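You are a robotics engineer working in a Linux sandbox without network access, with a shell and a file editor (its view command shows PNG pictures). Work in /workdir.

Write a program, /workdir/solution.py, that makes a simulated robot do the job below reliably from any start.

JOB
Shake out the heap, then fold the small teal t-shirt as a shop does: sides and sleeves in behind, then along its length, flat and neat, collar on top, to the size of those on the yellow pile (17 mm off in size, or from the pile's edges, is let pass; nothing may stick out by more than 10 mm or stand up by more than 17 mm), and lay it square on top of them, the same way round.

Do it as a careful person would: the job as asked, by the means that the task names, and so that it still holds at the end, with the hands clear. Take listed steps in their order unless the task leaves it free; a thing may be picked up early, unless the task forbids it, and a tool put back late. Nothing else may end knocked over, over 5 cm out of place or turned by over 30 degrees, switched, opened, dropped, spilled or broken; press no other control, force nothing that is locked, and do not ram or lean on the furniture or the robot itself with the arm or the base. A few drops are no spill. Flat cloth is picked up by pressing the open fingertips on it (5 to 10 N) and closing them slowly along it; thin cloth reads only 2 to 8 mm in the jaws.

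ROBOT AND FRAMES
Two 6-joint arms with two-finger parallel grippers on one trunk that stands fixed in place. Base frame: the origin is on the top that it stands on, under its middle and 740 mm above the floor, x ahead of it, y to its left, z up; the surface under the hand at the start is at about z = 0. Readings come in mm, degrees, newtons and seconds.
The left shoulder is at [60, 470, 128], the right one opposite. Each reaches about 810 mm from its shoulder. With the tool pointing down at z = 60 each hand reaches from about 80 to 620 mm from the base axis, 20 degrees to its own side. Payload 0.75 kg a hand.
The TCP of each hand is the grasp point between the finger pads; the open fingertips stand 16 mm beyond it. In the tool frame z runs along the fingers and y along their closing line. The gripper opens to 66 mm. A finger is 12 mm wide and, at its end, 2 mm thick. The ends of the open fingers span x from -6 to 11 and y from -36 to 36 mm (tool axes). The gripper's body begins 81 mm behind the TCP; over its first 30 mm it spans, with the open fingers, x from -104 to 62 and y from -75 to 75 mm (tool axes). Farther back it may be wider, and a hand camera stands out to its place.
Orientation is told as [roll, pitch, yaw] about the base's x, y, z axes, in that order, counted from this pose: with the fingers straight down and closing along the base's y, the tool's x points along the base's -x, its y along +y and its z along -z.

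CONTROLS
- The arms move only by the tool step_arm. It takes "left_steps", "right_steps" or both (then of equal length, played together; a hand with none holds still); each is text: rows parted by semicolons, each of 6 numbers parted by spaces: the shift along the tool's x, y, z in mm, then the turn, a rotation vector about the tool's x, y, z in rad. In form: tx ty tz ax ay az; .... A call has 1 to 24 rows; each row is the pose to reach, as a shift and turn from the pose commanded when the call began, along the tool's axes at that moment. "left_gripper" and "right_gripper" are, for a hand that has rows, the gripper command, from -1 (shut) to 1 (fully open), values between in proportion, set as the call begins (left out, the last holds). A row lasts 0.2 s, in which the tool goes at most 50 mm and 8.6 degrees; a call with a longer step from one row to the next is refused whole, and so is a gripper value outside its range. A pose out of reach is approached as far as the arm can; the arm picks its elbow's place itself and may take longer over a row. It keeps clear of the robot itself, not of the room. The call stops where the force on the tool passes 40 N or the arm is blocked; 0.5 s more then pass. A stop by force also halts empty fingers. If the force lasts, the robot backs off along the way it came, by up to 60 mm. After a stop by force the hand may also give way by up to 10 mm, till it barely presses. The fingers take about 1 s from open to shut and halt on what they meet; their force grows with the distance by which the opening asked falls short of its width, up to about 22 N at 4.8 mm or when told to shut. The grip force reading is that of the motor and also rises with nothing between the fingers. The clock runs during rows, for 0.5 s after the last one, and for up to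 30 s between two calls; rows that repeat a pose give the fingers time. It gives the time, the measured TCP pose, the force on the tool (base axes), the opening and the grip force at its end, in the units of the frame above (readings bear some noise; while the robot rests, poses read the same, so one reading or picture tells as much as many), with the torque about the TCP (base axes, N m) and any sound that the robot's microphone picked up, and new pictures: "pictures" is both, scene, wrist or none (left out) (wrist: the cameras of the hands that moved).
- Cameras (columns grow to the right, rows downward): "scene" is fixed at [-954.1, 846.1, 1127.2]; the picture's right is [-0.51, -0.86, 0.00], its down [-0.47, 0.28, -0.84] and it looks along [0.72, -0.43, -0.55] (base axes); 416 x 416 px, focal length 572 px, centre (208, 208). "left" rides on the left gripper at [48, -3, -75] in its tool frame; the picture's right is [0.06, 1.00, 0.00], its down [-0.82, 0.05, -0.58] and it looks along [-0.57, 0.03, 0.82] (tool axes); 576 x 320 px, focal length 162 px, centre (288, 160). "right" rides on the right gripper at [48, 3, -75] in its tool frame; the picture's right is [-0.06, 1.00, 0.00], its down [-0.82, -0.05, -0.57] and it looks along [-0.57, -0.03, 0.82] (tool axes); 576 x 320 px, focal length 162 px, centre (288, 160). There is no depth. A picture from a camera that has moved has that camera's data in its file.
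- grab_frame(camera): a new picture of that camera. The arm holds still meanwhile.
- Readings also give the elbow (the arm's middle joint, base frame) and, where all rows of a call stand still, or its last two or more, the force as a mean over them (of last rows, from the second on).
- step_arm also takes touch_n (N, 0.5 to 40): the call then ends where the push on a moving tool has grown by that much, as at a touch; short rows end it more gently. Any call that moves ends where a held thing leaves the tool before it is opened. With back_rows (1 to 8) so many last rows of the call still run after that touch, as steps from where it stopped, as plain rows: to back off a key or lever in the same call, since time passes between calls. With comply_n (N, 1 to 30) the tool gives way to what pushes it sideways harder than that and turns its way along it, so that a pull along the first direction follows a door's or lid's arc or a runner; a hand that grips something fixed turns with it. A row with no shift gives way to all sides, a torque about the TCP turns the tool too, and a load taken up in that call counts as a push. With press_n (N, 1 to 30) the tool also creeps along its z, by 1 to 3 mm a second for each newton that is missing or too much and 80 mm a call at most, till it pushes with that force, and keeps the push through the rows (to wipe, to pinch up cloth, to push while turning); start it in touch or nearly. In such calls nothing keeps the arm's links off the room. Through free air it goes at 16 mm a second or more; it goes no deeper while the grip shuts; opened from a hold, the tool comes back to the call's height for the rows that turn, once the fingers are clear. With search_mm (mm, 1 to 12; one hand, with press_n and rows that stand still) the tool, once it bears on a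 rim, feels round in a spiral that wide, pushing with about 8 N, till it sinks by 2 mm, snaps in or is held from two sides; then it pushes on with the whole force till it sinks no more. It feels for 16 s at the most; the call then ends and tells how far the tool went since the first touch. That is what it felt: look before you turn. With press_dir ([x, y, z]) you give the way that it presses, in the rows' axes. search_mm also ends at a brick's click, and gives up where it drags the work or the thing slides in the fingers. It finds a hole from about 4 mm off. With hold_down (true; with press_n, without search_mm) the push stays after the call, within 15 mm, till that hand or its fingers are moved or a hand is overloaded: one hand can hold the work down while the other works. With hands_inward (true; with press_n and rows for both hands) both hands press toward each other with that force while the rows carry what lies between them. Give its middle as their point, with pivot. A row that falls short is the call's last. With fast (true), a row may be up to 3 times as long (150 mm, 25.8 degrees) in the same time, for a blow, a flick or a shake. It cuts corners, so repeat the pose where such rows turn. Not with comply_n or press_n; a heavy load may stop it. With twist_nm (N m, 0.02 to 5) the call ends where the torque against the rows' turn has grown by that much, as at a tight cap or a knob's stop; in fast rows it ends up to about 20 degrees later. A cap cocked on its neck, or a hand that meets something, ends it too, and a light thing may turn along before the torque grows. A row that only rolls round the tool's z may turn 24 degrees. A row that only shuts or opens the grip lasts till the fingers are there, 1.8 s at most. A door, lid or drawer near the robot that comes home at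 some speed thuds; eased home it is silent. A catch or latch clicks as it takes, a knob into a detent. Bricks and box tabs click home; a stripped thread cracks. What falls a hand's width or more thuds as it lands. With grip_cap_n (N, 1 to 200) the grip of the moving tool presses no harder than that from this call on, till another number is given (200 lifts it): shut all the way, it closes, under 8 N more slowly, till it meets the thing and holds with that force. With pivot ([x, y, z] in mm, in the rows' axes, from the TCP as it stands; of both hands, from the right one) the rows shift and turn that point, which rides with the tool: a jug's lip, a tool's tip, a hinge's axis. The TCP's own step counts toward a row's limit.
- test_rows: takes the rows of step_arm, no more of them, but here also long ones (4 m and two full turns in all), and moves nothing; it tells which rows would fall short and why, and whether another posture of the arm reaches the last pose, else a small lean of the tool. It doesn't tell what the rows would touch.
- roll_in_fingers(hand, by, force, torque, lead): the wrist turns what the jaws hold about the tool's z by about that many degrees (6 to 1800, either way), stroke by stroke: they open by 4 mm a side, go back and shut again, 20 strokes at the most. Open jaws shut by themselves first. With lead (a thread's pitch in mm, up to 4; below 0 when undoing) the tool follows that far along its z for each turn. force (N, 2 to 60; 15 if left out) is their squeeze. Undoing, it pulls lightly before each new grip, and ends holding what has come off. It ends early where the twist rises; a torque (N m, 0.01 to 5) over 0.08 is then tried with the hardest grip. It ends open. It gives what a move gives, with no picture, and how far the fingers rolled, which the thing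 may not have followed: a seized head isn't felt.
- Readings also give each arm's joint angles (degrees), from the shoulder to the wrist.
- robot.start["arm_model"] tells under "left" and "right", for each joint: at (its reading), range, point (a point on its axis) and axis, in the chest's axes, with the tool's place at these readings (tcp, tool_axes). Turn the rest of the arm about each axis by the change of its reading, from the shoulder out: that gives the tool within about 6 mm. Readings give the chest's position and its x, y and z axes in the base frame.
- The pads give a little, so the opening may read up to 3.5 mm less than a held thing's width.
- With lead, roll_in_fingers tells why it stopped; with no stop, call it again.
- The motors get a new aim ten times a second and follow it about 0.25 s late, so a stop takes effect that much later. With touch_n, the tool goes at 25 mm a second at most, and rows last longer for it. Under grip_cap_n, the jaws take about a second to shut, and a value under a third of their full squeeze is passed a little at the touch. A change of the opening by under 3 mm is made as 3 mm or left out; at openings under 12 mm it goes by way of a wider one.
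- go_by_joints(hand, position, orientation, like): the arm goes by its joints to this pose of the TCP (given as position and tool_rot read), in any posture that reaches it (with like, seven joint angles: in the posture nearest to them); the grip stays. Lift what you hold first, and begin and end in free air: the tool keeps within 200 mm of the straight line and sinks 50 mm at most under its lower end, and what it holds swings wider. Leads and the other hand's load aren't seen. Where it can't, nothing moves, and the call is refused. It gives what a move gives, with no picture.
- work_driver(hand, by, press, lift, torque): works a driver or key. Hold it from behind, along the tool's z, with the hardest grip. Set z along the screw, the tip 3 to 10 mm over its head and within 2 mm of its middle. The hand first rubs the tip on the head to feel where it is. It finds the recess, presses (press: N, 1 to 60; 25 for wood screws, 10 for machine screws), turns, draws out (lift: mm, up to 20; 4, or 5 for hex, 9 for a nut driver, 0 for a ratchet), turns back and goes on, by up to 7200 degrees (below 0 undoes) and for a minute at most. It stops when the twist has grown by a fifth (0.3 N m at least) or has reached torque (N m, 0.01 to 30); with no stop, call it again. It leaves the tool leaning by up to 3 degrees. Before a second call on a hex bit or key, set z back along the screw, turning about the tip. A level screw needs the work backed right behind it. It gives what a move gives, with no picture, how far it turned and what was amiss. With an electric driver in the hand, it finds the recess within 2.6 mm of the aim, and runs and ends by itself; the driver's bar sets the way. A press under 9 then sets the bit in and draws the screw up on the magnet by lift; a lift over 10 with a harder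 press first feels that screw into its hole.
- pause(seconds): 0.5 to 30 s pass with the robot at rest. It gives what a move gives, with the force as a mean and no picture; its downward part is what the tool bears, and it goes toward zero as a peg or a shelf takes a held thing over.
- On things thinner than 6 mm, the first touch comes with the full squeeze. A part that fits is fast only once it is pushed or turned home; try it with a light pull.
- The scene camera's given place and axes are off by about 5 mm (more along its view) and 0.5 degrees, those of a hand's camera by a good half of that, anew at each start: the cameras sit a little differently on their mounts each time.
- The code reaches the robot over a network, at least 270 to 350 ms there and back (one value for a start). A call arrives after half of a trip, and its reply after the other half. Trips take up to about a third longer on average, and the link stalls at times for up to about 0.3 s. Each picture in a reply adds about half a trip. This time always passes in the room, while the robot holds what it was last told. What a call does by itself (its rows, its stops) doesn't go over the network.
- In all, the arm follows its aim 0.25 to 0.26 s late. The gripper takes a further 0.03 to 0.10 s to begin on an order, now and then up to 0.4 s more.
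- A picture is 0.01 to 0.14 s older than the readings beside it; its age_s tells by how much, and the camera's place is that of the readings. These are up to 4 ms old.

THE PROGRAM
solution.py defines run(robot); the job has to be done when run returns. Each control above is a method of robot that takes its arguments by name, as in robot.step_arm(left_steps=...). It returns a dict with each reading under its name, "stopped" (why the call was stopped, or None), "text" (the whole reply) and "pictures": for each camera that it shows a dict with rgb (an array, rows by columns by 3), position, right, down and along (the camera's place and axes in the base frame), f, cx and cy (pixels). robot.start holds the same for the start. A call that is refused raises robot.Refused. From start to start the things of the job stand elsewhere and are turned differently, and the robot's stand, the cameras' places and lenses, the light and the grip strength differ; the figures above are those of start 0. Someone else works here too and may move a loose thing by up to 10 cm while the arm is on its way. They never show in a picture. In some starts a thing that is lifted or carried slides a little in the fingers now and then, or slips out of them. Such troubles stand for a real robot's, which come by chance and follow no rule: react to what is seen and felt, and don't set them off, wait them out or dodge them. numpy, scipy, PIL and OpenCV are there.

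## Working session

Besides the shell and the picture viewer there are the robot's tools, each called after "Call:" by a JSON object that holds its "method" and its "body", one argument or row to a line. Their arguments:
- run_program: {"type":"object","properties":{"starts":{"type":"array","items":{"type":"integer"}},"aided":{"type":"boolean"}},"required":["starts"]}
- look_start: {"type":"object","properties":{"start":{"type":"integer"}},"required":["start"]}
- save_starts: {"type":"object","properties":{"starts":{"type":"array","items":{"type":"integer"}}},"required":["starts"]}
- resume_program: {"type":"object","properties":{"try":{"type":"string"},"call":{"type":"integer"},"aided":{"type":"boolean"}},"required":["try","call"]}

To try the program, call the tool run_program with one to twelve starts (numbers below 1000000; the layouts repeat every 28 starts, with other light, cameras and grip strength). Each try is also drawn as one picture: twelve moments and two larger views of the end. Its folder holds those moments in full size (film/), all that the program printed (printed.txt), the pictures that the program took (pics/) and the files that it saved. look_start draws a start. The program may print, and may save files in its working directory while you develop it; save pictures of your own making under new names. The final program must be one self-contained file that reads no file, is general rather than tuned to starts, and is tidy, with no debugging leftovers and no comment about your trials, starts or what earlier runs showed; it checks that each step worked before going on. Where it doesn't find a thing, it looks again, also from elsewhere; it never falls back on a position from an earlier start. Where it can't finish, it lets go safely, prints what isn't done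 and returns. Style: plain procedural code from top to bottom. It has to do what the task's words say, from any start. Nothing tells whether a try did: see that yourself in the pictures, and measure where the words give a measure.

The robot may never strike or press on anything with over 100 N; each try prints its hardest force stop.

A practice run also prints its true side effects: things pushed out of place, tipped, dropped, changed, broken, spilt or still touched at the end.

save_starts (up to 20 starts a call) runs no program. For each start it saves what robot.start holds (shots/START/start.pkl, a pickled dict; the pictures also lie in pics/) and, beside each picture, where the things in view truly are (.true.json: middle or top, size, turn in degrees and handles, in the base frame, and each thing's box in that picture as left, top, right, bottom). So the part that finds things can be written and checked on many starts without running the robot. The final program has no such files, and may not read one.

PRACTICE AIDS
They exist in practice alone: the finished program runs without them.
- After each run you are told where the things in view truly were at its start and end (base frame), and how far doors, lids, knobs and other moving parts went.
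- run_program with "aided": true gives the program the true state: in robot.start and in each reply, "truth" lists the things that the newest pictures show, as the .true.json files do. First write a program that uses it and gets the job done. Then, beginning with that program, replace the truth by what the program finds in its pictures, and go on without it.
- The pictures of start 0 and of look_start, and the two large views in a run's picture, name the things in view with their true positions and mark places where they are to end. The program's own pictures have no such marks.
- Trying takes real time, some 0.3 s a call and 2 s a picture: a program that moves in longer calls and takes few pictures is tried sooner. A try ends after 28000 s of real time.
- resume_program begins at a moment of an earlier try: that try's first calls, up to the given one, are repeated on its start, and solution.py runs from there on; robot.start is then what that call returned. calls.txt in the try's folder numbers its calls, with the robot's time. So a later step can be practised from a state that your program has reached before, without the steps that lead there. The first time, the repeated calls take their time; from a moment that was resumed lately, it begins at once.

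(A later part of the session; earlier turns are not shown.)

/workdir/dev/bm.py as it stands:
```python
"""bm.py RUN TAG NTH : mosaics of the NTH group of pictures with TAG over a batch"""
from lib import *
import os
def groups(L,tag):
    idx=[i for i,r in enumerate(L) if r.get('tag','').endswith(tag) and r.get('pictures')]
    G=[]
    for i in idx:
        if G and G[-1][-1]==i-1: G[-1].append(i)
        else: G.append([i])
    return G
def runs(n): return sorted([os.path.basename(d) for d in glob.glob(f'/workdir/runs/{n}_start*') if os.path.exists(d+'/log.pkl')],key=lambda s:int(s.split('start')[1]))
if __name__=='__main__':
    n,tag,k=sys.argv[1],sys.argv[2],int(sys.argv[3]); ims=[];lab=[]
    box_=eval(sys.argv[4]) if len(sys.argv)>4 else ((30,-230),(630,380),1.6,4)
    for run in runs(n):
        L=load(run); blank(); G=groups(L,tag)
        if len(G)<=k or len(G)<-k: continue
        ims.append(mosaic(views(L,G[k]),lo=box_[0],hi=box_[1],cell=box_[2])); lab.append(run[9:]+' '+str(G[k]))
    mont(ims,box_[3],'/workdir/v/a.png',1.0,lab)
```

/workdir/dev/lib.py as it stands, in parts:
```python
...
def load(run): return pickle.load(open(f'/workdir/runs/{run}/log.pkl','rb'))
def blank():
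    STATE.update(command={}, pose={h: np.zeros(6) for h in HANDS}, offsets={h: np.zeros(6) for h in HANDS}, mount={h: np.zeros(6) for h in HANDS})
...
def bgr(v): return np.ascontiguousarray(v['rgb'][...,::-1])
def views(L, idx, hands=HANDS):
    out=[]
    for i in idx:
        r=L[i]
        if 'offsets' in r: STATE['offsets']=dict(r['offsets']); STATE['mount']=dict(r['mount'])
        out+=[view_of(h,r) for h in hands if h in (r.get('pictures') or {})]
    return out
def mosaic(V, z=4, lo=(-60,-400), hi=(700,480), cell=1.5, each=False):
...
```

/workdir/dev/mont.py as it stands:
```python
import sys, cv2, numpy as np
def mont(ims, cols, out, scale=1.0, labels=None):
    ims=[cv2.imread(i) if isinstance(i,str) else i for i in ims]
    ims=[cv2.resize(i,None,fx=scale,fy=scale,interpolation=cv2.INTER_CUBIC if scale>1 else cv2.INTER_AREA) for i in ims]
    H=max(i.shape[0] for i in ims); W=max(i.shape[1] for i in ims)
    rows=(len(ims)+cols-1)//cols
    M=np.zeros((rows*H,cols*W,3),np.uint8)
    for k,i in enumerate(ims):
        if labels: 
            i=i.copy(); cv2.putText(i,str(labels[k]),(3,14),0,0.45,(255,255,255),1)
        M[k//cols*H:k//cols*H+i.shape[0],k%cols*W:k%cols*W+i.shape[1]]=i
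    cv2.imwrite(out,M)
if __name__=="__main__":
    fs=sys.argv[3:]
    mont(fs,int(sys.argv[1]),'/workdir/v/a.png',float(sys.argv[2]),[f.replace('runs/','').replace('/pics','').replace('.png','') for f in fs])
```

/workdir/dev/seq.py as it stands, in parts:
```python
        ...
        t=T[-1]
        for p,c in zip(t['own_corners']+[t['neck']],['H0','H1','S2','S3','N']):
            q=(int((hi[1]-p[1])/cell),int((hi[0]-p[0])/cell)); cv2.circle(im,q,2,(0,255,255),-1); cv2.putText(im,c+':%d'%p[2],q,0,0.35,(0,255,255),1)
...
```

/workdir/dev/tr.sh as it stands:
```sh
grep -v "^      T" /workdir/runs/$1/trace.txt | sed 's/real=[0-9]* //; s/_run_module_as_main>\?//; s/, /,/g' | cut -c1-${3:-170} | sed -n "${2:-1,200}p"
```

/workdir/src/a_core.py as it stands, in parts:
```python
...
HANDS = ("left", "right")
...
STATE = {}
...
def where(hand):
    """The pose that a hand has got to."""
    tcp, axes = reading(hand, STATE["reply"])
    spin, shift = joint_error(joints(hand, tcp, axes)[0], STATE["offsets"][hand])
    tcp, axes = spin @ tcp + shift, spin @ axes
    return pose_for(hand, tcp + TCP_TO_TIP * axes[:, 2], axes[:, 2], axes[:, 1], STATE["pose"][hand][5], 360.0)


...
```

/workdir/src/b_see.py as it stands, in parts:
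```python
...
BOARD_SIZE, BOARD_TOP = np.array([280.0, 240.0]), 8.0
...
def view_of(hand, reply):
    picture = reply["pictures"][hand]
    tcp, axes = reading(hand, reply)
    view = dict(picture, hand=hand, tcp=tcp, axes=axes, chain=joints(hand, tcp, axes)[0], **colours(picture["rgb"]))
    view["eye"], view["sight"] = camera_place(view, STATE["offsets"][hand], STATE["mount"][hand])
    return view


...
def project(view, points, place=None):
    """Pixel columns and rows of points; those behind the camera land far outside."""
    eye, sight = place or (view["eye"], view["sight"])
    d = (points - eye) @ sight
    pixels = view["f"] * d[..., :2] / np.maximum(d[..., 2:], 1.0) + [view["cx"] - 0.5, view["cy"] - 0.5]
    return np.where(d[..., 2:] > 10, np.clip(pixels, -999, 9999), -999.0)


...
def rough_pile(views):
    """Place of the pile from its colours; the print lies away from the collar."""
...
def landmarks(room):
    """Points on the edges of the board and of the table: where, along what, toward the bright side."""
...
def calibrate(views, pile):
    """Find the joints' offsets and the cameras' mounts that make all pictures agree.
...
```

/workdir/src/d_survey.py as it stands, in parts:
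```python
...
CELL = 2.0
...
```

View /workdir/v/a.png

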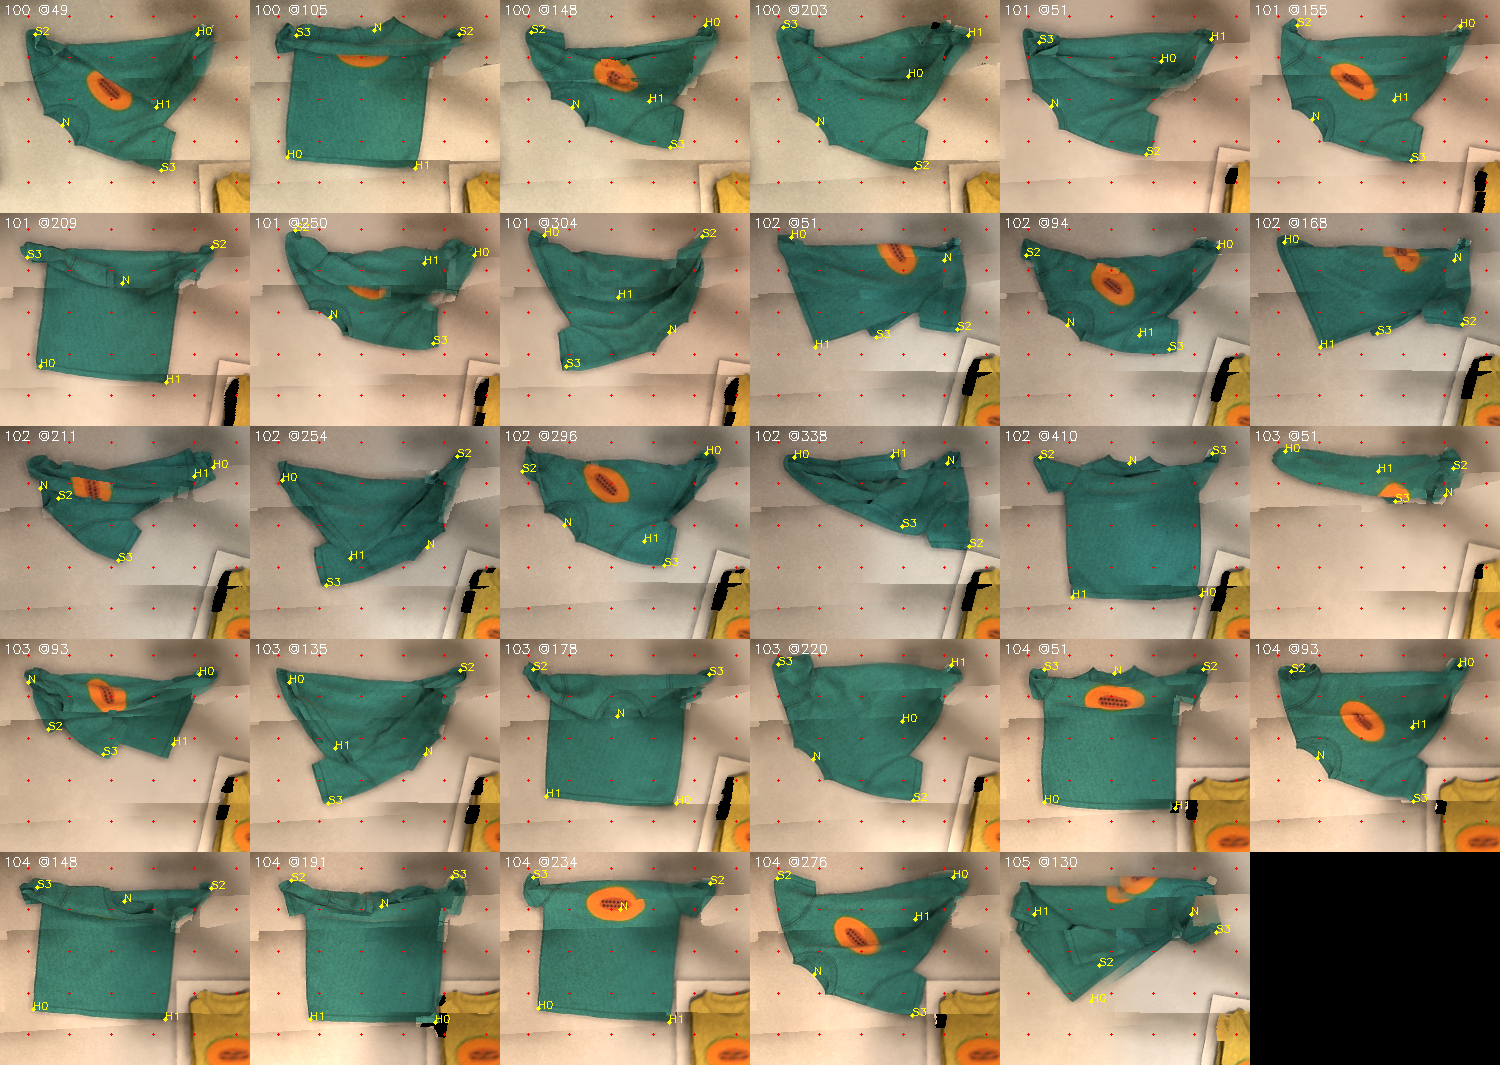

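```bash
cd /workdir/dev && cat > aft2.py <<'E'
"""aft2.py RUN TAGS CELL COLS [a,b]: surveys after calls with a tag"""
from bm import *
ims=[];lab=[]
cell=float(sys.argv[3]); lo,hi=eval(os.environ.get('BOX','(60,-200),(640,400)'))
for run in runs(sys.argv[1]):
    L=load(run); blank()
    for G in groups(L,'survey'):
        tag=L[G[0]-1].get('tag','')
        if any(k in tag for k in sys.argv[2].split(',')):
            im=mosaic(views(L,G),lo=lo,hi=hi,cell=cell)
            T=[t for i in G for t in L[i].get('truth') or [] if 'teal' in t['name']]
            if T:
              t=T[-1]
              for p,c in zip(t['own_corners']+[t['neck']],['H0','H1','S2','S3','N']):
                q=(int((hi[1]-p[1])/cell),int((hi[0]-p[0])/cell)); cv2.circle(im,q,2,(0,255,255),-1); cv2.putText(im,c,q,0,0.35,(0,255,255),1)
            ims.append(im); lab.append(run[9:]+' @'+str(G[0])+(' top%d'%t['top_z'] if T else ''))
a,b=eval(sys.argv[5]) if len(sys.argv)>5 else (0,30)
mont(ims[a:b],int(sys.argv[4]),'/workdir/v/a.png',1.0,lab[a:b]); print(len(ims))
E
python aft2.py 019 "lay_out>let_go" 2.4 6; cd ..; dev/tr.sh 019_start100 58,72 200; grep -B8 -A1 "caught no" runs/019_start101/trace.txt | grep -v "^      T" | cut -c1-200 | head -12
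```

```text
5
LAY facing -44.8 crossed True
[52] spread>lay_out>pinch t=148.2 l:[499,298,126,5,-2,-247] F[-7,3,-1] o35.9 g0 r:[251,52,121,5,-6,23] F[-4,-11,-1] o35.9 g0 
[53] spread>lay_out>pinch t=150.1 l:[504,297,30,6,-2,113] F[1,0,3] o35.9 g0 r:[254,53,25,0,-6,23] F[-2,-2,2] o35.9 g0 
[54] spread>lay_out>pinch t=151.5 l:[502,298,10,6,-2,113] F[2,0,3] o35.9 g0 r:[253,52,7,-3,-6,24] F[-4,-12,0] o35.9 g0 !!gaps 134 -0 45 
[55] spread>lay_out>pinch t=153.1 l:[503,298,5,6,-2,113] F[-3,0,12] o36.5 g2 r:[255,54,3,-3,-6,24] F[2,5,10] o35.7 g0 !!gaps 132 -5 41 
[56] spread>lay_out>pinch t=154.5 l:[503,298,5,6,-2,113] F[0,0,9] o36.5 g1 r:[255,54,3,-3,-6,24] F[0,0,7] o35.7 g0 !!gaps 133 -5 41 
[57] spread>lay_out>pinch t=156.6 l:[517,288,5,6,-2,113] F[-8,3,8] o2.5 g33 r:[260,47,3,-2,-6,24] F[2,11,10] o2.3 g33 
[58] spread>lay_out t=162.9 l:[484,178,182,3,0,146] F[-2,2,0] o2.3 g33 r:[134,180,178,36,-1,81] F[-1,-7,-1] o2.3 g33 
[59] spread>lay_out t=165.2 l:[483,30,8,11,0,134] F[-6,6,1] o2.3 g33 r:[134,28,4,-1,-1,81] F[2,10,2] o2.3 g32 
[60] spread>lay_out>let_go t=167.6 l:[485,28,7,12,0,134] F[3,-5,3] o24.1 g0 r:[134,28,4,-1,-1,81] F[-1,-4,-1] o24.1 g0 
[61] spread>lay_out>let_go t=169.3 l:[487,20,122,22,0,135] F[5,-6,-1] o24.3 g0 r:[133,20,126,-2,-1,82] F[-1,1,-4] o24.1 g0 
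[62] spread>survey t=175.1 l:[491,207,276,17,0,-22] F[5,-4,0] o65.7 g0 r:[472,-37,290,39,-1,38] F[-7,-6,-4] o65.7 g0 
[63] spread>survey t=176.6 l:[492,217,283,16,0,-29] F[0,0,-4] o65.7 g0 r:[488,-40,298,41,0,36] F[-6,-6,-5] o65.7 g0 
[64] spread>survey t=179.1 l:[322,216,291,0,0,-44] F[6,-6,4] o65.7 g0 r:[320,-36,287,16,-1,57] F[0,-1,-5] o65.7 g0 
[65] spread>survey t=181.6 l:[150,218,294,-1,0,-71] F[2,-5,4] o65.7 g0 r:[148,-38,292,2,-1,78] F[0,-4,-5] o65.7 g0 
ready? [372.2, 256.0, -48.5] astray [227.2, 116.0, -28.5] err 115.4000015258789 127.0 print 0.0
LAY facing -52.3 crossed False
[54] spread>lay_out>pinch t=156.0 real=748 l:[553, 313, 127, 15, 11, -234] F[-7, 2, -1] o35.7 g0 r:[279, 94, 120, 17, -15, 28] F[-4, -12, -2] o35.7 g0 
[55] spread>lay_out>pinch t=157.9 real=760 l:[558, 312, 34, 15, 11, 127] F[1, 0, 3] o35.7 g0 r:[280, 94, 23, 12, -15, 29] F[-2, -7, 1] o35.7 g0 
[56] spread>lay_out>pinch t=159.4 real=774 l:[553, 315, 10, 16, 11, 127] F[0, -1, 3] o35.7 g0 r:[283, 95, 13, 12, -15, 29] F[-4, -10, 5] o35.4 g0 !!gaps 147 -6 47 
[57] spread>lay_out>pinch t=160.9 real=786 l:[554, 315, 3, 16, 11, 127] F[-5, 1, 9] o36.0 g1 r:[282, 96, 13, 12, -15, 29] F[-6, -15, 8] o35.0 g0 !!gaps 150 -13 47 
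[58] spread>lay_out>pinch t=162.3 real=796 l:[554, 315, 3, 16, 11, 127] F[-6, 1, 9] o36.0 g1 r:[282, 96, 13, 12, -15, 29] F[-6, -15, 10] o35.0 g0 !!gaps 150 -13 47 
[59] spread>lay_out>pinch t=164.4 real=812 l:[568, 306, 2, 16, 12, 127] F[-6, 2, 8] o2.4 g33 r:[288, 90, 11, 13, -15, 29] F[1, 11, 9] o0.0 g26 
SETBACK the fingers caught no cloth
[60] spread>put_down t=166.7 real=829 r:[294, 84, 12, 13, -15, 29] F[0, 2, 12] o29.2 g0 
--
ready? [338.6, -39.8, 39.7] astray [193.6, -179.8, 59.7] err 99.0 141.3000030517578 print 0.0
```

View /workdir/v/a.png

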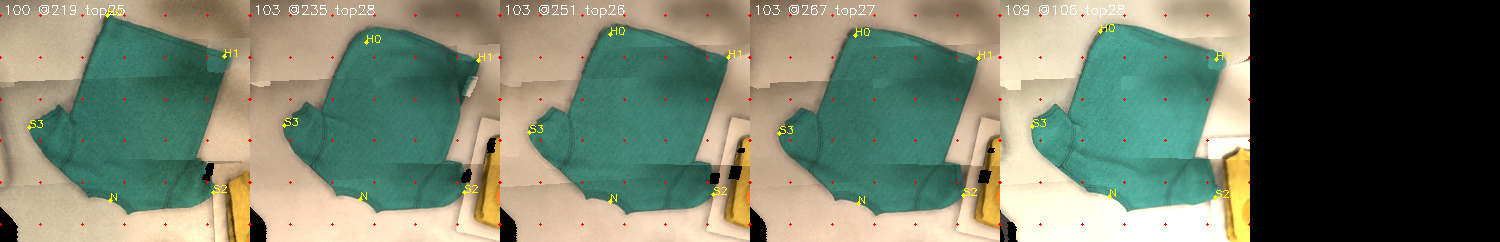

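```bash
cd /workdir; sed -i 's/        if G and G\[-1\]\[-1\]==i-1: G\[-1\].append(i)/        if G and all(L[j].get("tag","").endswith(tag) for j in range(G[-1][-1],i)): G[-1].append(i)/' dev/bm.py; sed -i "s/        tag=L\[G\[0\]-1\].get('tag','')/        j=G[0]-1\n        while L[j].get('tag','').endswith('survey'): j-=1\n        tag=L[j].get('tag','')/" dev/aft2.py
for r in 019_start105 019_start108; do echo == $r; grep -v "^      T" runs/$r/trace.txt | grep -B5 "caught no" | grep -v "^--" | sed 's/real=[0-9]* //; s/spread>open_out>pinch_end>//; s/, /,/g' | cut -c1-150 | head -24; done; echo; grep -v "^      T" runs/019_start105/trace.txt | grep -B2 STOP | cut -c1-260; grep -v "^      T" runs/019_start110/trace.txt | grep -B3 STOP | cut -c1-290;  grep -v "^      T" runs/019_start100/trace.txt | grep -B5 STOP | cut -c1-290
```

```text
== 019_start105
[26] pinch t=79.4 l:[444,-47,122,29,-20,42] F[-8,8,-1] o48.3 g0 r:[333,-296,277,-1,0,0] F[3,2,1] o48.1 g0 
[27] pinch t=81.3 l:[445,-45,26,23,-20,44] F[-5,7,2] o48.3 g0 
[28] pinch t=82.6 l:[444,-51,7,18,-20,46] F[-10,11,0] o48.3 g0 
[29] pinch t=84.0 l:[446,-54,6,18,-20,46] F[-8,9,4] o48.3 g1 
[30] pinch t=86.3 l:[426,-53,6,19,-20,46] F[3,-1,9] o0.0 g17 
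SETBACK the fingers caught no cloth
[53] pinch t=145.8 l:[453,26,127,18,17,-74] F[-6,10,-2] o47.9 g0 r:[335,-297,275,-1,0,0] F[4,4,2] o48.1 g0 
[54] pinch t=147.7 l:[455,29,29,9,18,-77] F[-6,9,0] o47.9 g0 
[55] pinch t=149.2 l:[460,23,19,4,18,-79] F[-8,9,9] o48.1 g1 
[56] pinch t=150.7 l:[460,23,19,4,18,-79] F[-8,10,10] o48.1 g0 
[57] pinch t=153.0 l:[448,42,16,5,18,-79] F[7,-10,10] o0.0 g16 
SETBACK the fingers caught no cloth
[80] pinch t=209.4 l:[427,49,130,9,-2,72] F[-6,8,-2] o48.3 g0 r:[333,-296,275,-1,0,0] F[5,3,2] o48.1 g0 
[81] pinch t=211.3 l:[427,49,31,0,-2,73] F[-6,7,0] o48.3 g0 
[82] pinch t=212.8 l:[430,44,12,-6,-2,73] F[-10,10,1] o48.3 g0 
[83] pinch t=214.2 l:[431,43,11,-5,-2,73] F[4,-4,13] o47.5 g0 
[84] pinch t=216.5 l:[414,54,12,-5,-2,73] F[8,-9,9] o0.0 g17 
SETBACK the fingers caught no cloth
[133] pinch t=342.7 l:[439,-145,116,52,12,-18] F[-5,10,0] o47.9 g0 r:[333,-294,273,-1,0,1] F[4,3,4] o47.7 g0 
[134] pinch t=344.6 l:[439,-145,20,46,12,-19] F[-5,9,2] o47.9 g0 
[135] pinch t=345.9 l:[443,-151,18,44,12,-20] F[-6,10,6] o47.9 g0 
[136] pinch t=347.4 l:[445,-155,18,45,12,-19] F[-6,12,7] o47.9 g0 
[137] pinch t=349.6 l:[458,-140,14,45,12,-20] F[-1,2,7] o0.0 g15 
SETBACK the fingers caught no cloth
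== 019_start108
[30] pinch t=84.3 l:[466,17,6,8,-16,62] F[-10,9,-1] o48.0 g0 
[31] pinch t=85.8 l:[465,14,1,8,-16,62] F[0,1,1] o48.0 g0 
[32] pinch t=87.3 l:[464,11,-9,8,-15,62] F[3,-2,2] o48.0 g0 
[33] pinch t=88.9 l:[465,9,-13,8,-15,62] F[-1,1,6] o48.0 g0 
[34] pinch t=91.2 l:[446,15,-13,9,-16,62] F[8,-6,9] o0.0 g24 
SETBACK the fingers caught no cloth
[44] pinch t=116.9 l:[468,8,3,12,-24,62] F[-11,7,0] o48.0 g0 
[45] pinch t=118.5 l:[466,6,-6,11,-24,62] F[-10,9,0] o48.0 g0 
[46] pinch t=120.1 l:[465,2,-13,11,-24,63] F[-6,6,2] o48.0 g0 
[47] pinch t=121.6 l:[467,-2,-14,12,-24,62] F[-9,9,6] o48.0 g0 
[48] pinch t=123.8 l:[448,3,-14,13,-24,62] F[2,0,7] o0.0 g25 
SETBACK the fingers caught no cloth
[92] pinch t=224.9 l:[482,-23,1,25,-38,52] F[-11,8,1] o48.0 g0 
[93] pinch t=226.4 l:[481,-29,-6,25,-38,53] F[-10,8,2] o48.0 g0 
[94] pinch t=227.9 l:[479,-35,-12,25,-38,53] F[0,2,2] o48.0 g0 
[95] pinch t=229.4 l:[477,-39,-15,25,-38,53] F[-8,7,4] o48.0 g1 !!gaps 318 7 317  left hand out of reach,approached as far as the arm can: row 3 (row 
[96] pinch t=231.7 l:[462,-31,-17,26,-38,52] F[4,1,7] o0.0 g21 !!gaps 321 5 317 
SETBACK the fingers caught no cloth
[119] pinch t=289.6 l:[450,32,134,16,-18,55] F[-9,8,-3] o48.4 g0 r:[334,-299,277,0,0,0] F[6,3,3] o48.0 g0 
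[120] pinch t=291.6 l:[451,30,35,7,-19,58] F[-8,6,0] o48.4 g0 
[121] pinch t=293.1 l:[454,30,10,4,-19,59] F[-11,9,0] o48.4 g0 
[122] pinch t=294.5 l:[456,28,5,5,-19,59] F[0,0,3] o48.4 g0 
[123] pinch t=296.8 l:[434,38,-15,4,-18,59] F[3,0,3] o0.0 g24 
SETBACK the fingers caught no cloth

[40] spread>open_out>pinch_end>pinch t=112.8 real=382 l:[179, 286, 10, 6, 1, 81] F[0, -1, 4] o48.1 g0 
[41] spread>open_out>pinch_end>pinch t=114.3 real=392 l:[179, 285, 6, 6, 1, 81] F[0, 1, 6] o48.1 g0 
[42] spread>open_out>pinch_end>pinch t=115.7 real=403 l:[181, 283, 4, 6, 1, 81] F[1, -1, 0] o4.4 g2 STOP stopped in row 3 (left hand): the force on the tool passed its limit at 40 N (the readings are from after the stop); the commanded pose is now the measured
--
[169] spread>open_out>pinch_end>pinch t=424.9 real=2094 l:[502, 316, 123, 22, 14, -30] F[-6, 2, 1] o48.1 g0 r:[332, -294, 276, -1, 0, 1] F[3, 2, 1] o47.7 g0 
[170] spread>open_out>pinch_end>pinch t=426.8 real=2096 l:[518, 309, 64, 27, 14, -26] F[-3, 0, 33] o47.5 g0 
[171] spread>open_out>pinch_end>pinch t=428.1 real=2098 l:[520, 307, 64, 28, 14, -25] F[-4, 2, -1] o48.1 g0 STOP stopped in row 2 (left hand): the force on the tool passed its limit at 51 N (the readings are from after the stop); the commanded pose is now the 
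--
[184] spread>open_out>pinch_end>pinch t=456.5 real=2153 l:[497, 312, 133, 32, 17, -26] F[-4, 2, 0] o48.1 g0 r:[334, -292, 273, -1, 0, 1] F[4, 2, 1] o47.7 g0 
[185] spread>open_out>pinch_end>pinch t=458.4 real=2156 l:[506, 308, 43, 34, 17, -24] F[-2, -2, 10] o48.1 g0 
[186] spread>open_out>pinch_end>pinch t=459.8 real=2158 l:[511, 304, 46, 38, 18, -17] F[0, 0, 1] o48.1 g0 STOP stopped in row 3 (left hand): the force on the tool passed its limit at 49 N (the readings are from after the stop); the commanded pose is now the me
[308] spread>lay_out>pinch t=756.2 real=4430 l:[512, 288, 10, 6, -2, 114] F[0, 0, 3] o35.8 g0 r:[262, 45, 11, -4, -6, 24] F[-4, -10, 1] o36.1 g0 
[309] spread>lay_out>pinch t=757.7 real=4443 l:[513, 287, 2, 6, -3, 114] F[2, 0, 9] o36.1 g0 r:[262, 48, 6, -3, -6, 24] F[1, 7, 10] o35.6 g0 
[310] spread>lay_out>pinch t=759.1 real=4454 l:[513, 287, 2, 6, -3, 114] F[0, -1, 11] o35.8 g0 r:[262, 48, 6, -3, -6, 24] F[2, 6, 9] o35.6 g0 
[311] spread>lay_out>pinch t=760.3 real=4467 l:[517, 283, 2, 6, -3, 114] F[8, -4, 4] o2.2 g20 r:[261, 48, 6, -3, -6, 24] F[-2, -4, 1] o14.8 g0 STOP stopped in row 2 (right hand): the force on the tool passed its limit at 40 N (the readings are from after the stop); the commanded pose is no
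[270] stack>pinch t=708.9 real=3808 l:[228, 208, 136, 15, 14, 49] F[0, -1, 3] o46.0 g0 r:[197, 39, 126, 27, -20, -3] F[-1, -8, 0] o45.4 g0 
[271] stack>pinch t=710.8 real=3810 l:[228, 206, 36, 15, 14, 49] F[-1, 0, 3] o46.0 g0 r:[198, 44, 31, 28, -20, -3] F[0, 1, 2] o45.4 g0 
[272] stack>pinch t=712.3 real=3815 l:[230, 209, 16, 16, 14, 49] F[-1, -1, 3] o46.0 g0 r:[197, 40, 15, 28, -19, -3] F[0, 0, 4] o45.4 g0 
[273] stack>pinch t=713.8 real=3826 l:[231, 208, 11, 16, 14, 49] F[-3, 2, 12] o46.2 g1 r:[197, 41, 13, 28, -19, -4] F[-5, -13, 13] o45.0 g0 
[274] stack>pinch t=715.3 real=3839 l:[231, 208, 11, 16, 14, 49] F[-2, 0, 8] o46.0 g0 r:[197, 41, 13, 28, -20, -3] F[-2, -1, 7] o45.2 g0 
[275] stack>pinch t=717.1 real=3853 l:[242, 209, 3, 15, 14, 49] F[2, -3, 0] o0.0 g21 r:[216, 35, 6, 27, -20, -3] F[1, -2, 0] o0.0 g19 STOP stopped in row 5 (left hand): the force on the tool passed its limit at 40 N (the readings are from after the stop); the commanded pose is now the meas
```

```bash
cd /workdir/dev; python aft2.py 019 "lay_out>let_go" 2.4 6
```

```text
16
```

View /workdir/v/a.png

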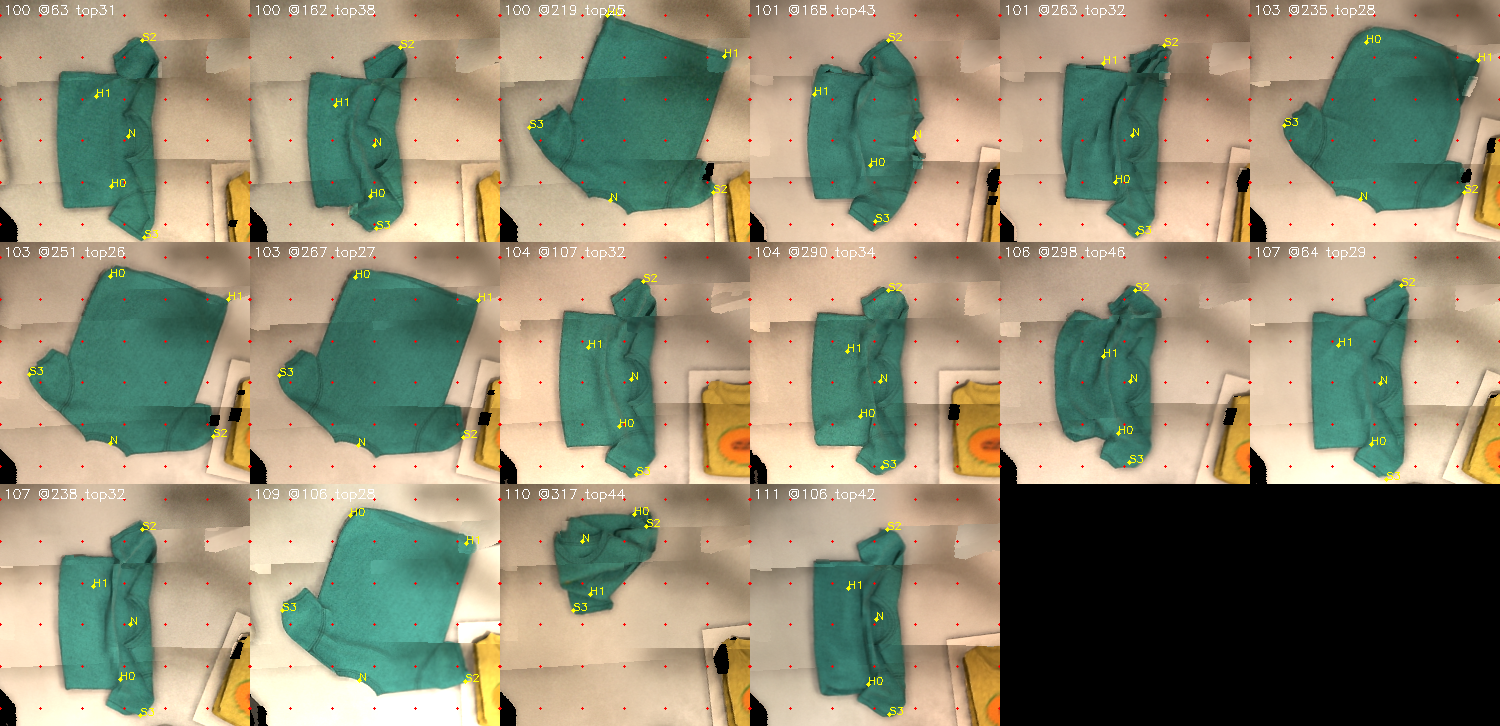

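```bash
cd /workdir/dev; cat lib.py | head -50; cat > calchk.py <<'E'
from bm import *
import time
for run in runs(sys.argv[1]):
    if len(sys.argv)>2 and run[9:] not in sys.argv[2].split(','): continue
    L=load(run); blank()
    idx=[i for i,r in enumerate(L) if 'learn_the_room' in r.get('tag','') and r.get('pictures')]
    V=[view_of(h,L[i]) for i in idx for h in L[i]['pictures']]
    pile=rough_pile([v for v in V if v['hand']=='right'])
    b,fit=calibrate(V,pile)
    T={t['name']:t for r in L[:12] for t in r.get('truth') or []}
    bd=T['right ironing board']
    z={h:[] for h in HANDS}
    for r in L:
        if 'pinch' in r.get('tag','') and r.get('args',{}).get('press_n') and any(k.endswith('gripper') for k in r['args']):
            STATE['reply']=r
            for h in HANDS:
                if h+'_steps' in r['args']: z[h].append(where(h)[2])
    print(run[9:],'board',(b-np.r_[bd['centre'][:2],bd['yaw']+90]).round(1),'room',STATE['room'][5:].round(),'fitL',[int(f) for f in fit[::2]],'R',[int(f) for f in fit[1::2]],'z',[np.round(np.percentile(z[h],[10,50,90])).tolist() for h in HANDS if z[h]],'offL',STATE['offsets']['left'].round(1))
E
python calchk.py 019
```

```text
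import sys, glob, pickle, time, numpy as np, cv2
sys.path.insert(0,'/workdir/dev')
from mont import mont
np.set_printoptions(suppress=True,linewidth=170,precision=1)
for _f in sorted(glob.glob('/workdir/src/[a-y]_*.py')): exec(compile(open(_f).read(),_f,'exec'))
say=lambda *a:None
def load(run): return pickle.load(open(f'/workdir/runs/{run}/log.pkl','rb'))
def blank():
    STATE.update(command={}, pose={h: np.zeros(6) for h in HANDS}, offsets={h: np.zeros(6) for h in HANDS}, mount={h: np.zeros(6) for h in HANDS})
def things(L):
    d={}
    for r in L:
        for t in r.get('truth',[]): d[t['name']+(str(int(t['centre'][2])//28) if 'yellow' in t['name'] else '')]=t
    return d
def bgr(v): return np.ascontiguousarray(v['rgb'][...,::-1])
def views(L, idx, hands=HANDS):
    out=[]
    for i in idx:
        r=L[i]
        if 'offsets' in r: STATE['offsets']=dict(r['offsets']); STATE['mount']=dict(r['mount'])
        out+=[view_of(h,r) for h in hands if h in (r.get('pictures') or {})]
    return out
def mosaic(V, z=4, lo=(-60,-400), hi=(700,480), cell=1.5, each=False):
    P=grid(lo,hi,cell); X3=raised(P,z); acc=0; W=0; outs=[]
    for v in V:
        px=project(v,X3); im=np.stack([sample(v['rgb'][...,k],px) for k in(2,1,0)],-1)
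        d=X3-v['eye']; dist=np.linalg.norm(d,axis=-1)
        w=(sample(~grown(v['dark'],9),px)>.99)*((-d[...,2]/dist)**2/dist*300)**8
        acc=acc+im*w[...,None]; W=W+w; outs.append(im)
    def fin(im):
        im=np.ascontiguousarray(np.clip(im*1.4,0,255).astype(np.uint8)[::-1,::-1])
        for gx in range(0,701,100):
            for gy in range(-400,501,100):
                cv2.circle(im,(int((P[0,-1,1]-gy)/cell),int((P[-1,0,0]-gx)/cell)),1 if gx or gy else 3,(0,0,255),-1)
        return im
    if each: return [fin(o) for o in outs]
    return fin(acc/(W[...,None]+1e-20))
100 board [-1.  -0.6  0.2] room [-105.  582.  746.   -0.] fitL [112, 116, 109, 104, 130, 82] R [124, 77, 117, 104, 60, 62] z [[4.0, 7.0, 9.0], [3.0, 4.0, 9.0]] offL [-0.2  0.1 -0.7  0.2  1.3 -1.5]
101 board [-4.2 -2.  -0. ] room [-110.  631.  738.   -0.] fitL [118, 106, 116, 110, 104, 72] R [83, 84, 133, 109, 68, 56] z [[2.0, 5.0, 8.0], [7.0, 8.0, 11.0]] offL [-0.2  0.4 -0.7  0.5  1.   3.6]
102 board [ 3.9 -0.4  0.2] room [-50. 634. 799.  -0.] fitL [129, 113, 127, 122, 103, 98] R [109, 82, 140, 109, 65, 72] z [[2.0, 4.0, 9.0], [2.0, 3.0, 7.0]] offL [-0.9  0.4 -0.6  2.3 -1.  -1.2]
103 board [-3.1 -0.1 -0.4] room [-56. 634. 794.  -0.] fitL [152, 121, 173, 124, 116, 124] R [100, 88, 139, 108, 68, 81] z [[4.0, 6.0, 10.0], [4.0, 5.0, 7.0]] offL [-0.6  0.1 -0.6  0.9  0.9 -2.4]
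104 board [ 0.5 -1.5  0.2] room [-54. 633. 796.   0.] fitL [135, 121, 117, 83, 102, 102] R [119, 95, 134, 113, 65, 76] z [[3.0, 6.0, 9.0], [3.0, 4.0, 5.0]] offL [ 0.1 -0.  -0.3  0.4  0.9  1.8]
105 board [ 3.5  0.3 -0.4] room [-99. 575. 746.  -0.] fitL [127, 117, 117, 113, 114, 95] R [10, 26, 30, 18, 25, 19] z [[4.0, 14.0, 24.0], [11.0, 11.0, 11.0]] offL [-0.2 -1.1  0.   2.6  3.2 -2.1]
106 board [ 0.9 -1.3 -0.4] room [-53. 649. 800.  -0.] fitL [133, 114, 125, 124, 95, 104] R [80, 76, 133, 111, 69, 68] z [[6.0, 9.0, 11.0], [6.0, 7.0, 9.0]] offL [ 0.2 -0.  -0.7 -1.2 -0.2  0.5]
107 board [ 6.2  0.6 -0.1] room [-47. 634. 803.   0.] fitL [130, 110, 135, 128, 100, 112] R [118, 73, 125, 99, 66, 71] z [[4.0, 8.0, 10.0], [3.0, 5.0, 6.0]] offL [ 0.  -0.2 -0.1  0.4 -0.5 -3.5]
108 board [-2.8 -3.  -0.5] room [-156.  630.  690.   -0.] fitL [101, 144, 107, 94, 111, 72] R [9, 2, 39, 30, 0, 34] z [[-15.0, -13.0, -3.0], [4.0, 4.0, 4.0]] offL [-2.4  1.1  0.4  1.5 -2.1 -6.2]
109 board [-3.1 -3.9 -0.4] room [-58. 632. 793.  -0.] fitL [138, 124, 129, 97, 116, 92] R [93, 82, 124, 107, 65, 69] z [[4.0, 8.0, 10.0], [5.0, 7.0, 9.0]] offL [ 0.7  0.1 -0.7 -3.1  1.5 -2.5]
110 board [ 0.1  0.7 -0.5] room [-55. 632. 792.  -0.] fitL [135, 127, 130, 108, 115, 82] R [118, 76, 136, 112, 56, 68] z [[2.0, 5.0, 8.0], [5.0, 6.0, 10.0]] offL [-0.6  0.4 -0.4  2.1 -0.3 -3.1]
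111 board [-5.3  0.2  0.2] room [-60. 629. 785.   0.] fitL [146, 133, 135, 105, 96, 90] R [105, 78, 131, 107, 57, 68] z [[3.0, 6.0, 9.0], [5.0, 6.0, 7.0]] offL [-0.  -0.3  0.3  0.2  1.6  0. ]
```

```bash
cd /workdir/dev; cat > /tmp/c2.py <<'E'
import sys; sys.path.insert(0,'/workdir/dev')
from bm import *
ims=[];lab=[]
for run in ('019_start105','019_start108'):
    L=load(run); blank()
    idx=[i for i,r in enumerate(L) if 'learn_the_room' in r.get('tag','') and r.get('pictures')]
    V=[view_of(h,L[i]) for i in idx for h in L[i]['pictures']]
    pile=rough_pile([v for v in V if v['hand']=='right'])
    T={t['name']:t for r in L[:12] for t in r.get('truth') or []}
    bd=T['right ironing board']; print(pile,bd['centre'],bd['yaw'])
    R=[v for v in V if v['hand']=='right']
    pre=[project(v,landmarks(np.r_[pile,BOARD_SIZE,-100,625,750,0])[0][:120]) for v in R]
    b,fit=calibrate(V,pile); print(STATE['offsets'],STATE['mount'])
    for v,p in list(zip(R,pre))[:3]:
        im=np.clip(bgr(v)*1.3,0,255).astype(np.uint8)
        for q in p: cv2.circle(im,tuple(int(x) for x in q),1,(255,0,0),-1)
        for q in project(v,landmarks(STATE['room'])[0]): cv2.circle(im,tuple(int(x) for x in q),1,(0,0,255),-1)
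        ims.append(im); lab.append(run)
mont(ims,3,'/workdir/v/a.png',0.9,lab)
E
python /tmp/c2.py
```

```text
[ 136. -264.  -12.] [136.0, -236.0, 4.0] -99.0
{'left': array([-0.2, -1.1,  0. ,  2.6,  3.2, -2.1]), 'right': array([-1.4, -0.1, -0.1,  2.4, -0.7,  0.7])} {'left': array([-0.2, -0. , -0.1, -2.4,  3.2,  2.5]), 'right': array([-0.1, -0.5, -0. ,  0.6, -0.2, -1.2])}
[  58. -204.   20.] [83.0, -219.0, 4.0] -74.0
{'left': array([-2.4,  1.1,  0.4,  1.5, -2.1, -6.2]), 'right': array([ 1.5,  0.5, -0.6, -4.8,  1.3,  1.1])} {'left': array([-0. ,  0.6, -0.1,  3.9,  0.2, -3.4]), 'right': array([ 0.1,  0.2,  0. ,  1.1,  1.3, -3.6])}
```

View /workdir/v/a.png

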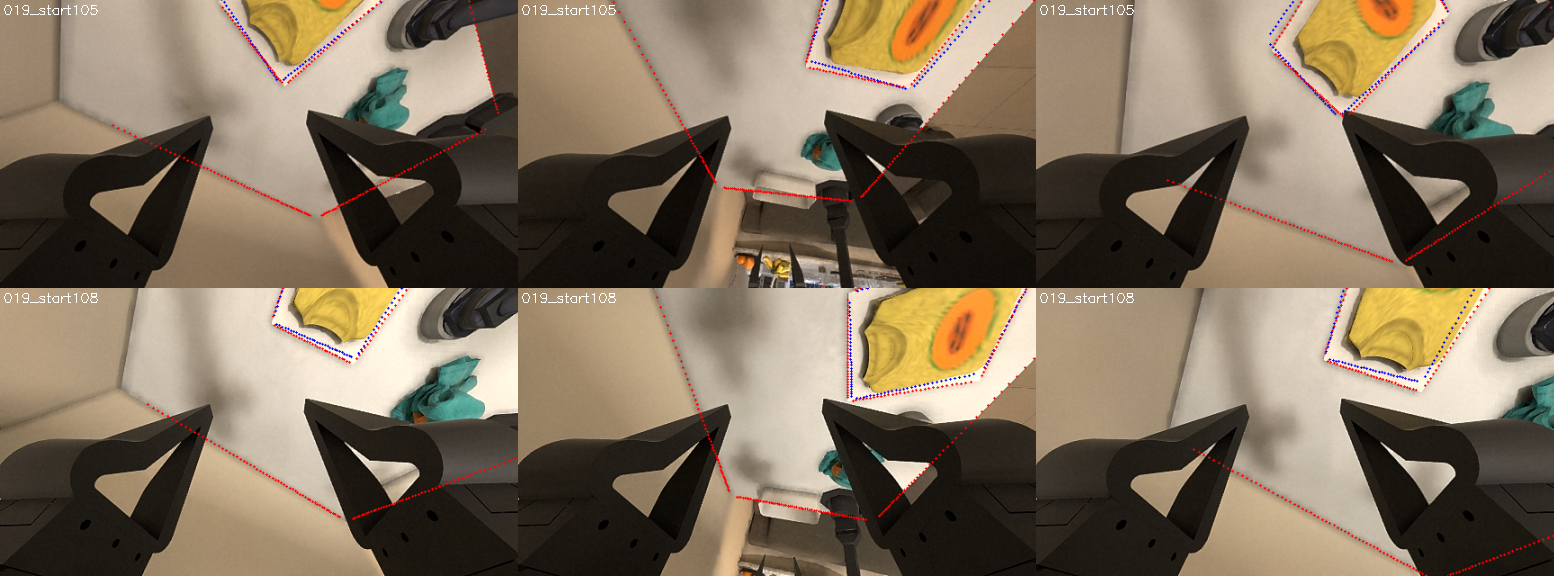

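```bash
cd /workdir/dev; sed -i "s/    R=\[v for v in V if v\['hand'\]=='right'\]/    R=[v for v in V if v['hand']=='left']/; s/list(zip(R,pre))\[:3\]/list(zip(R,pre))[::2]/" /tmp/c2.py; python /tmp/c2.py >/dev/null
```

```text
(no output)
```

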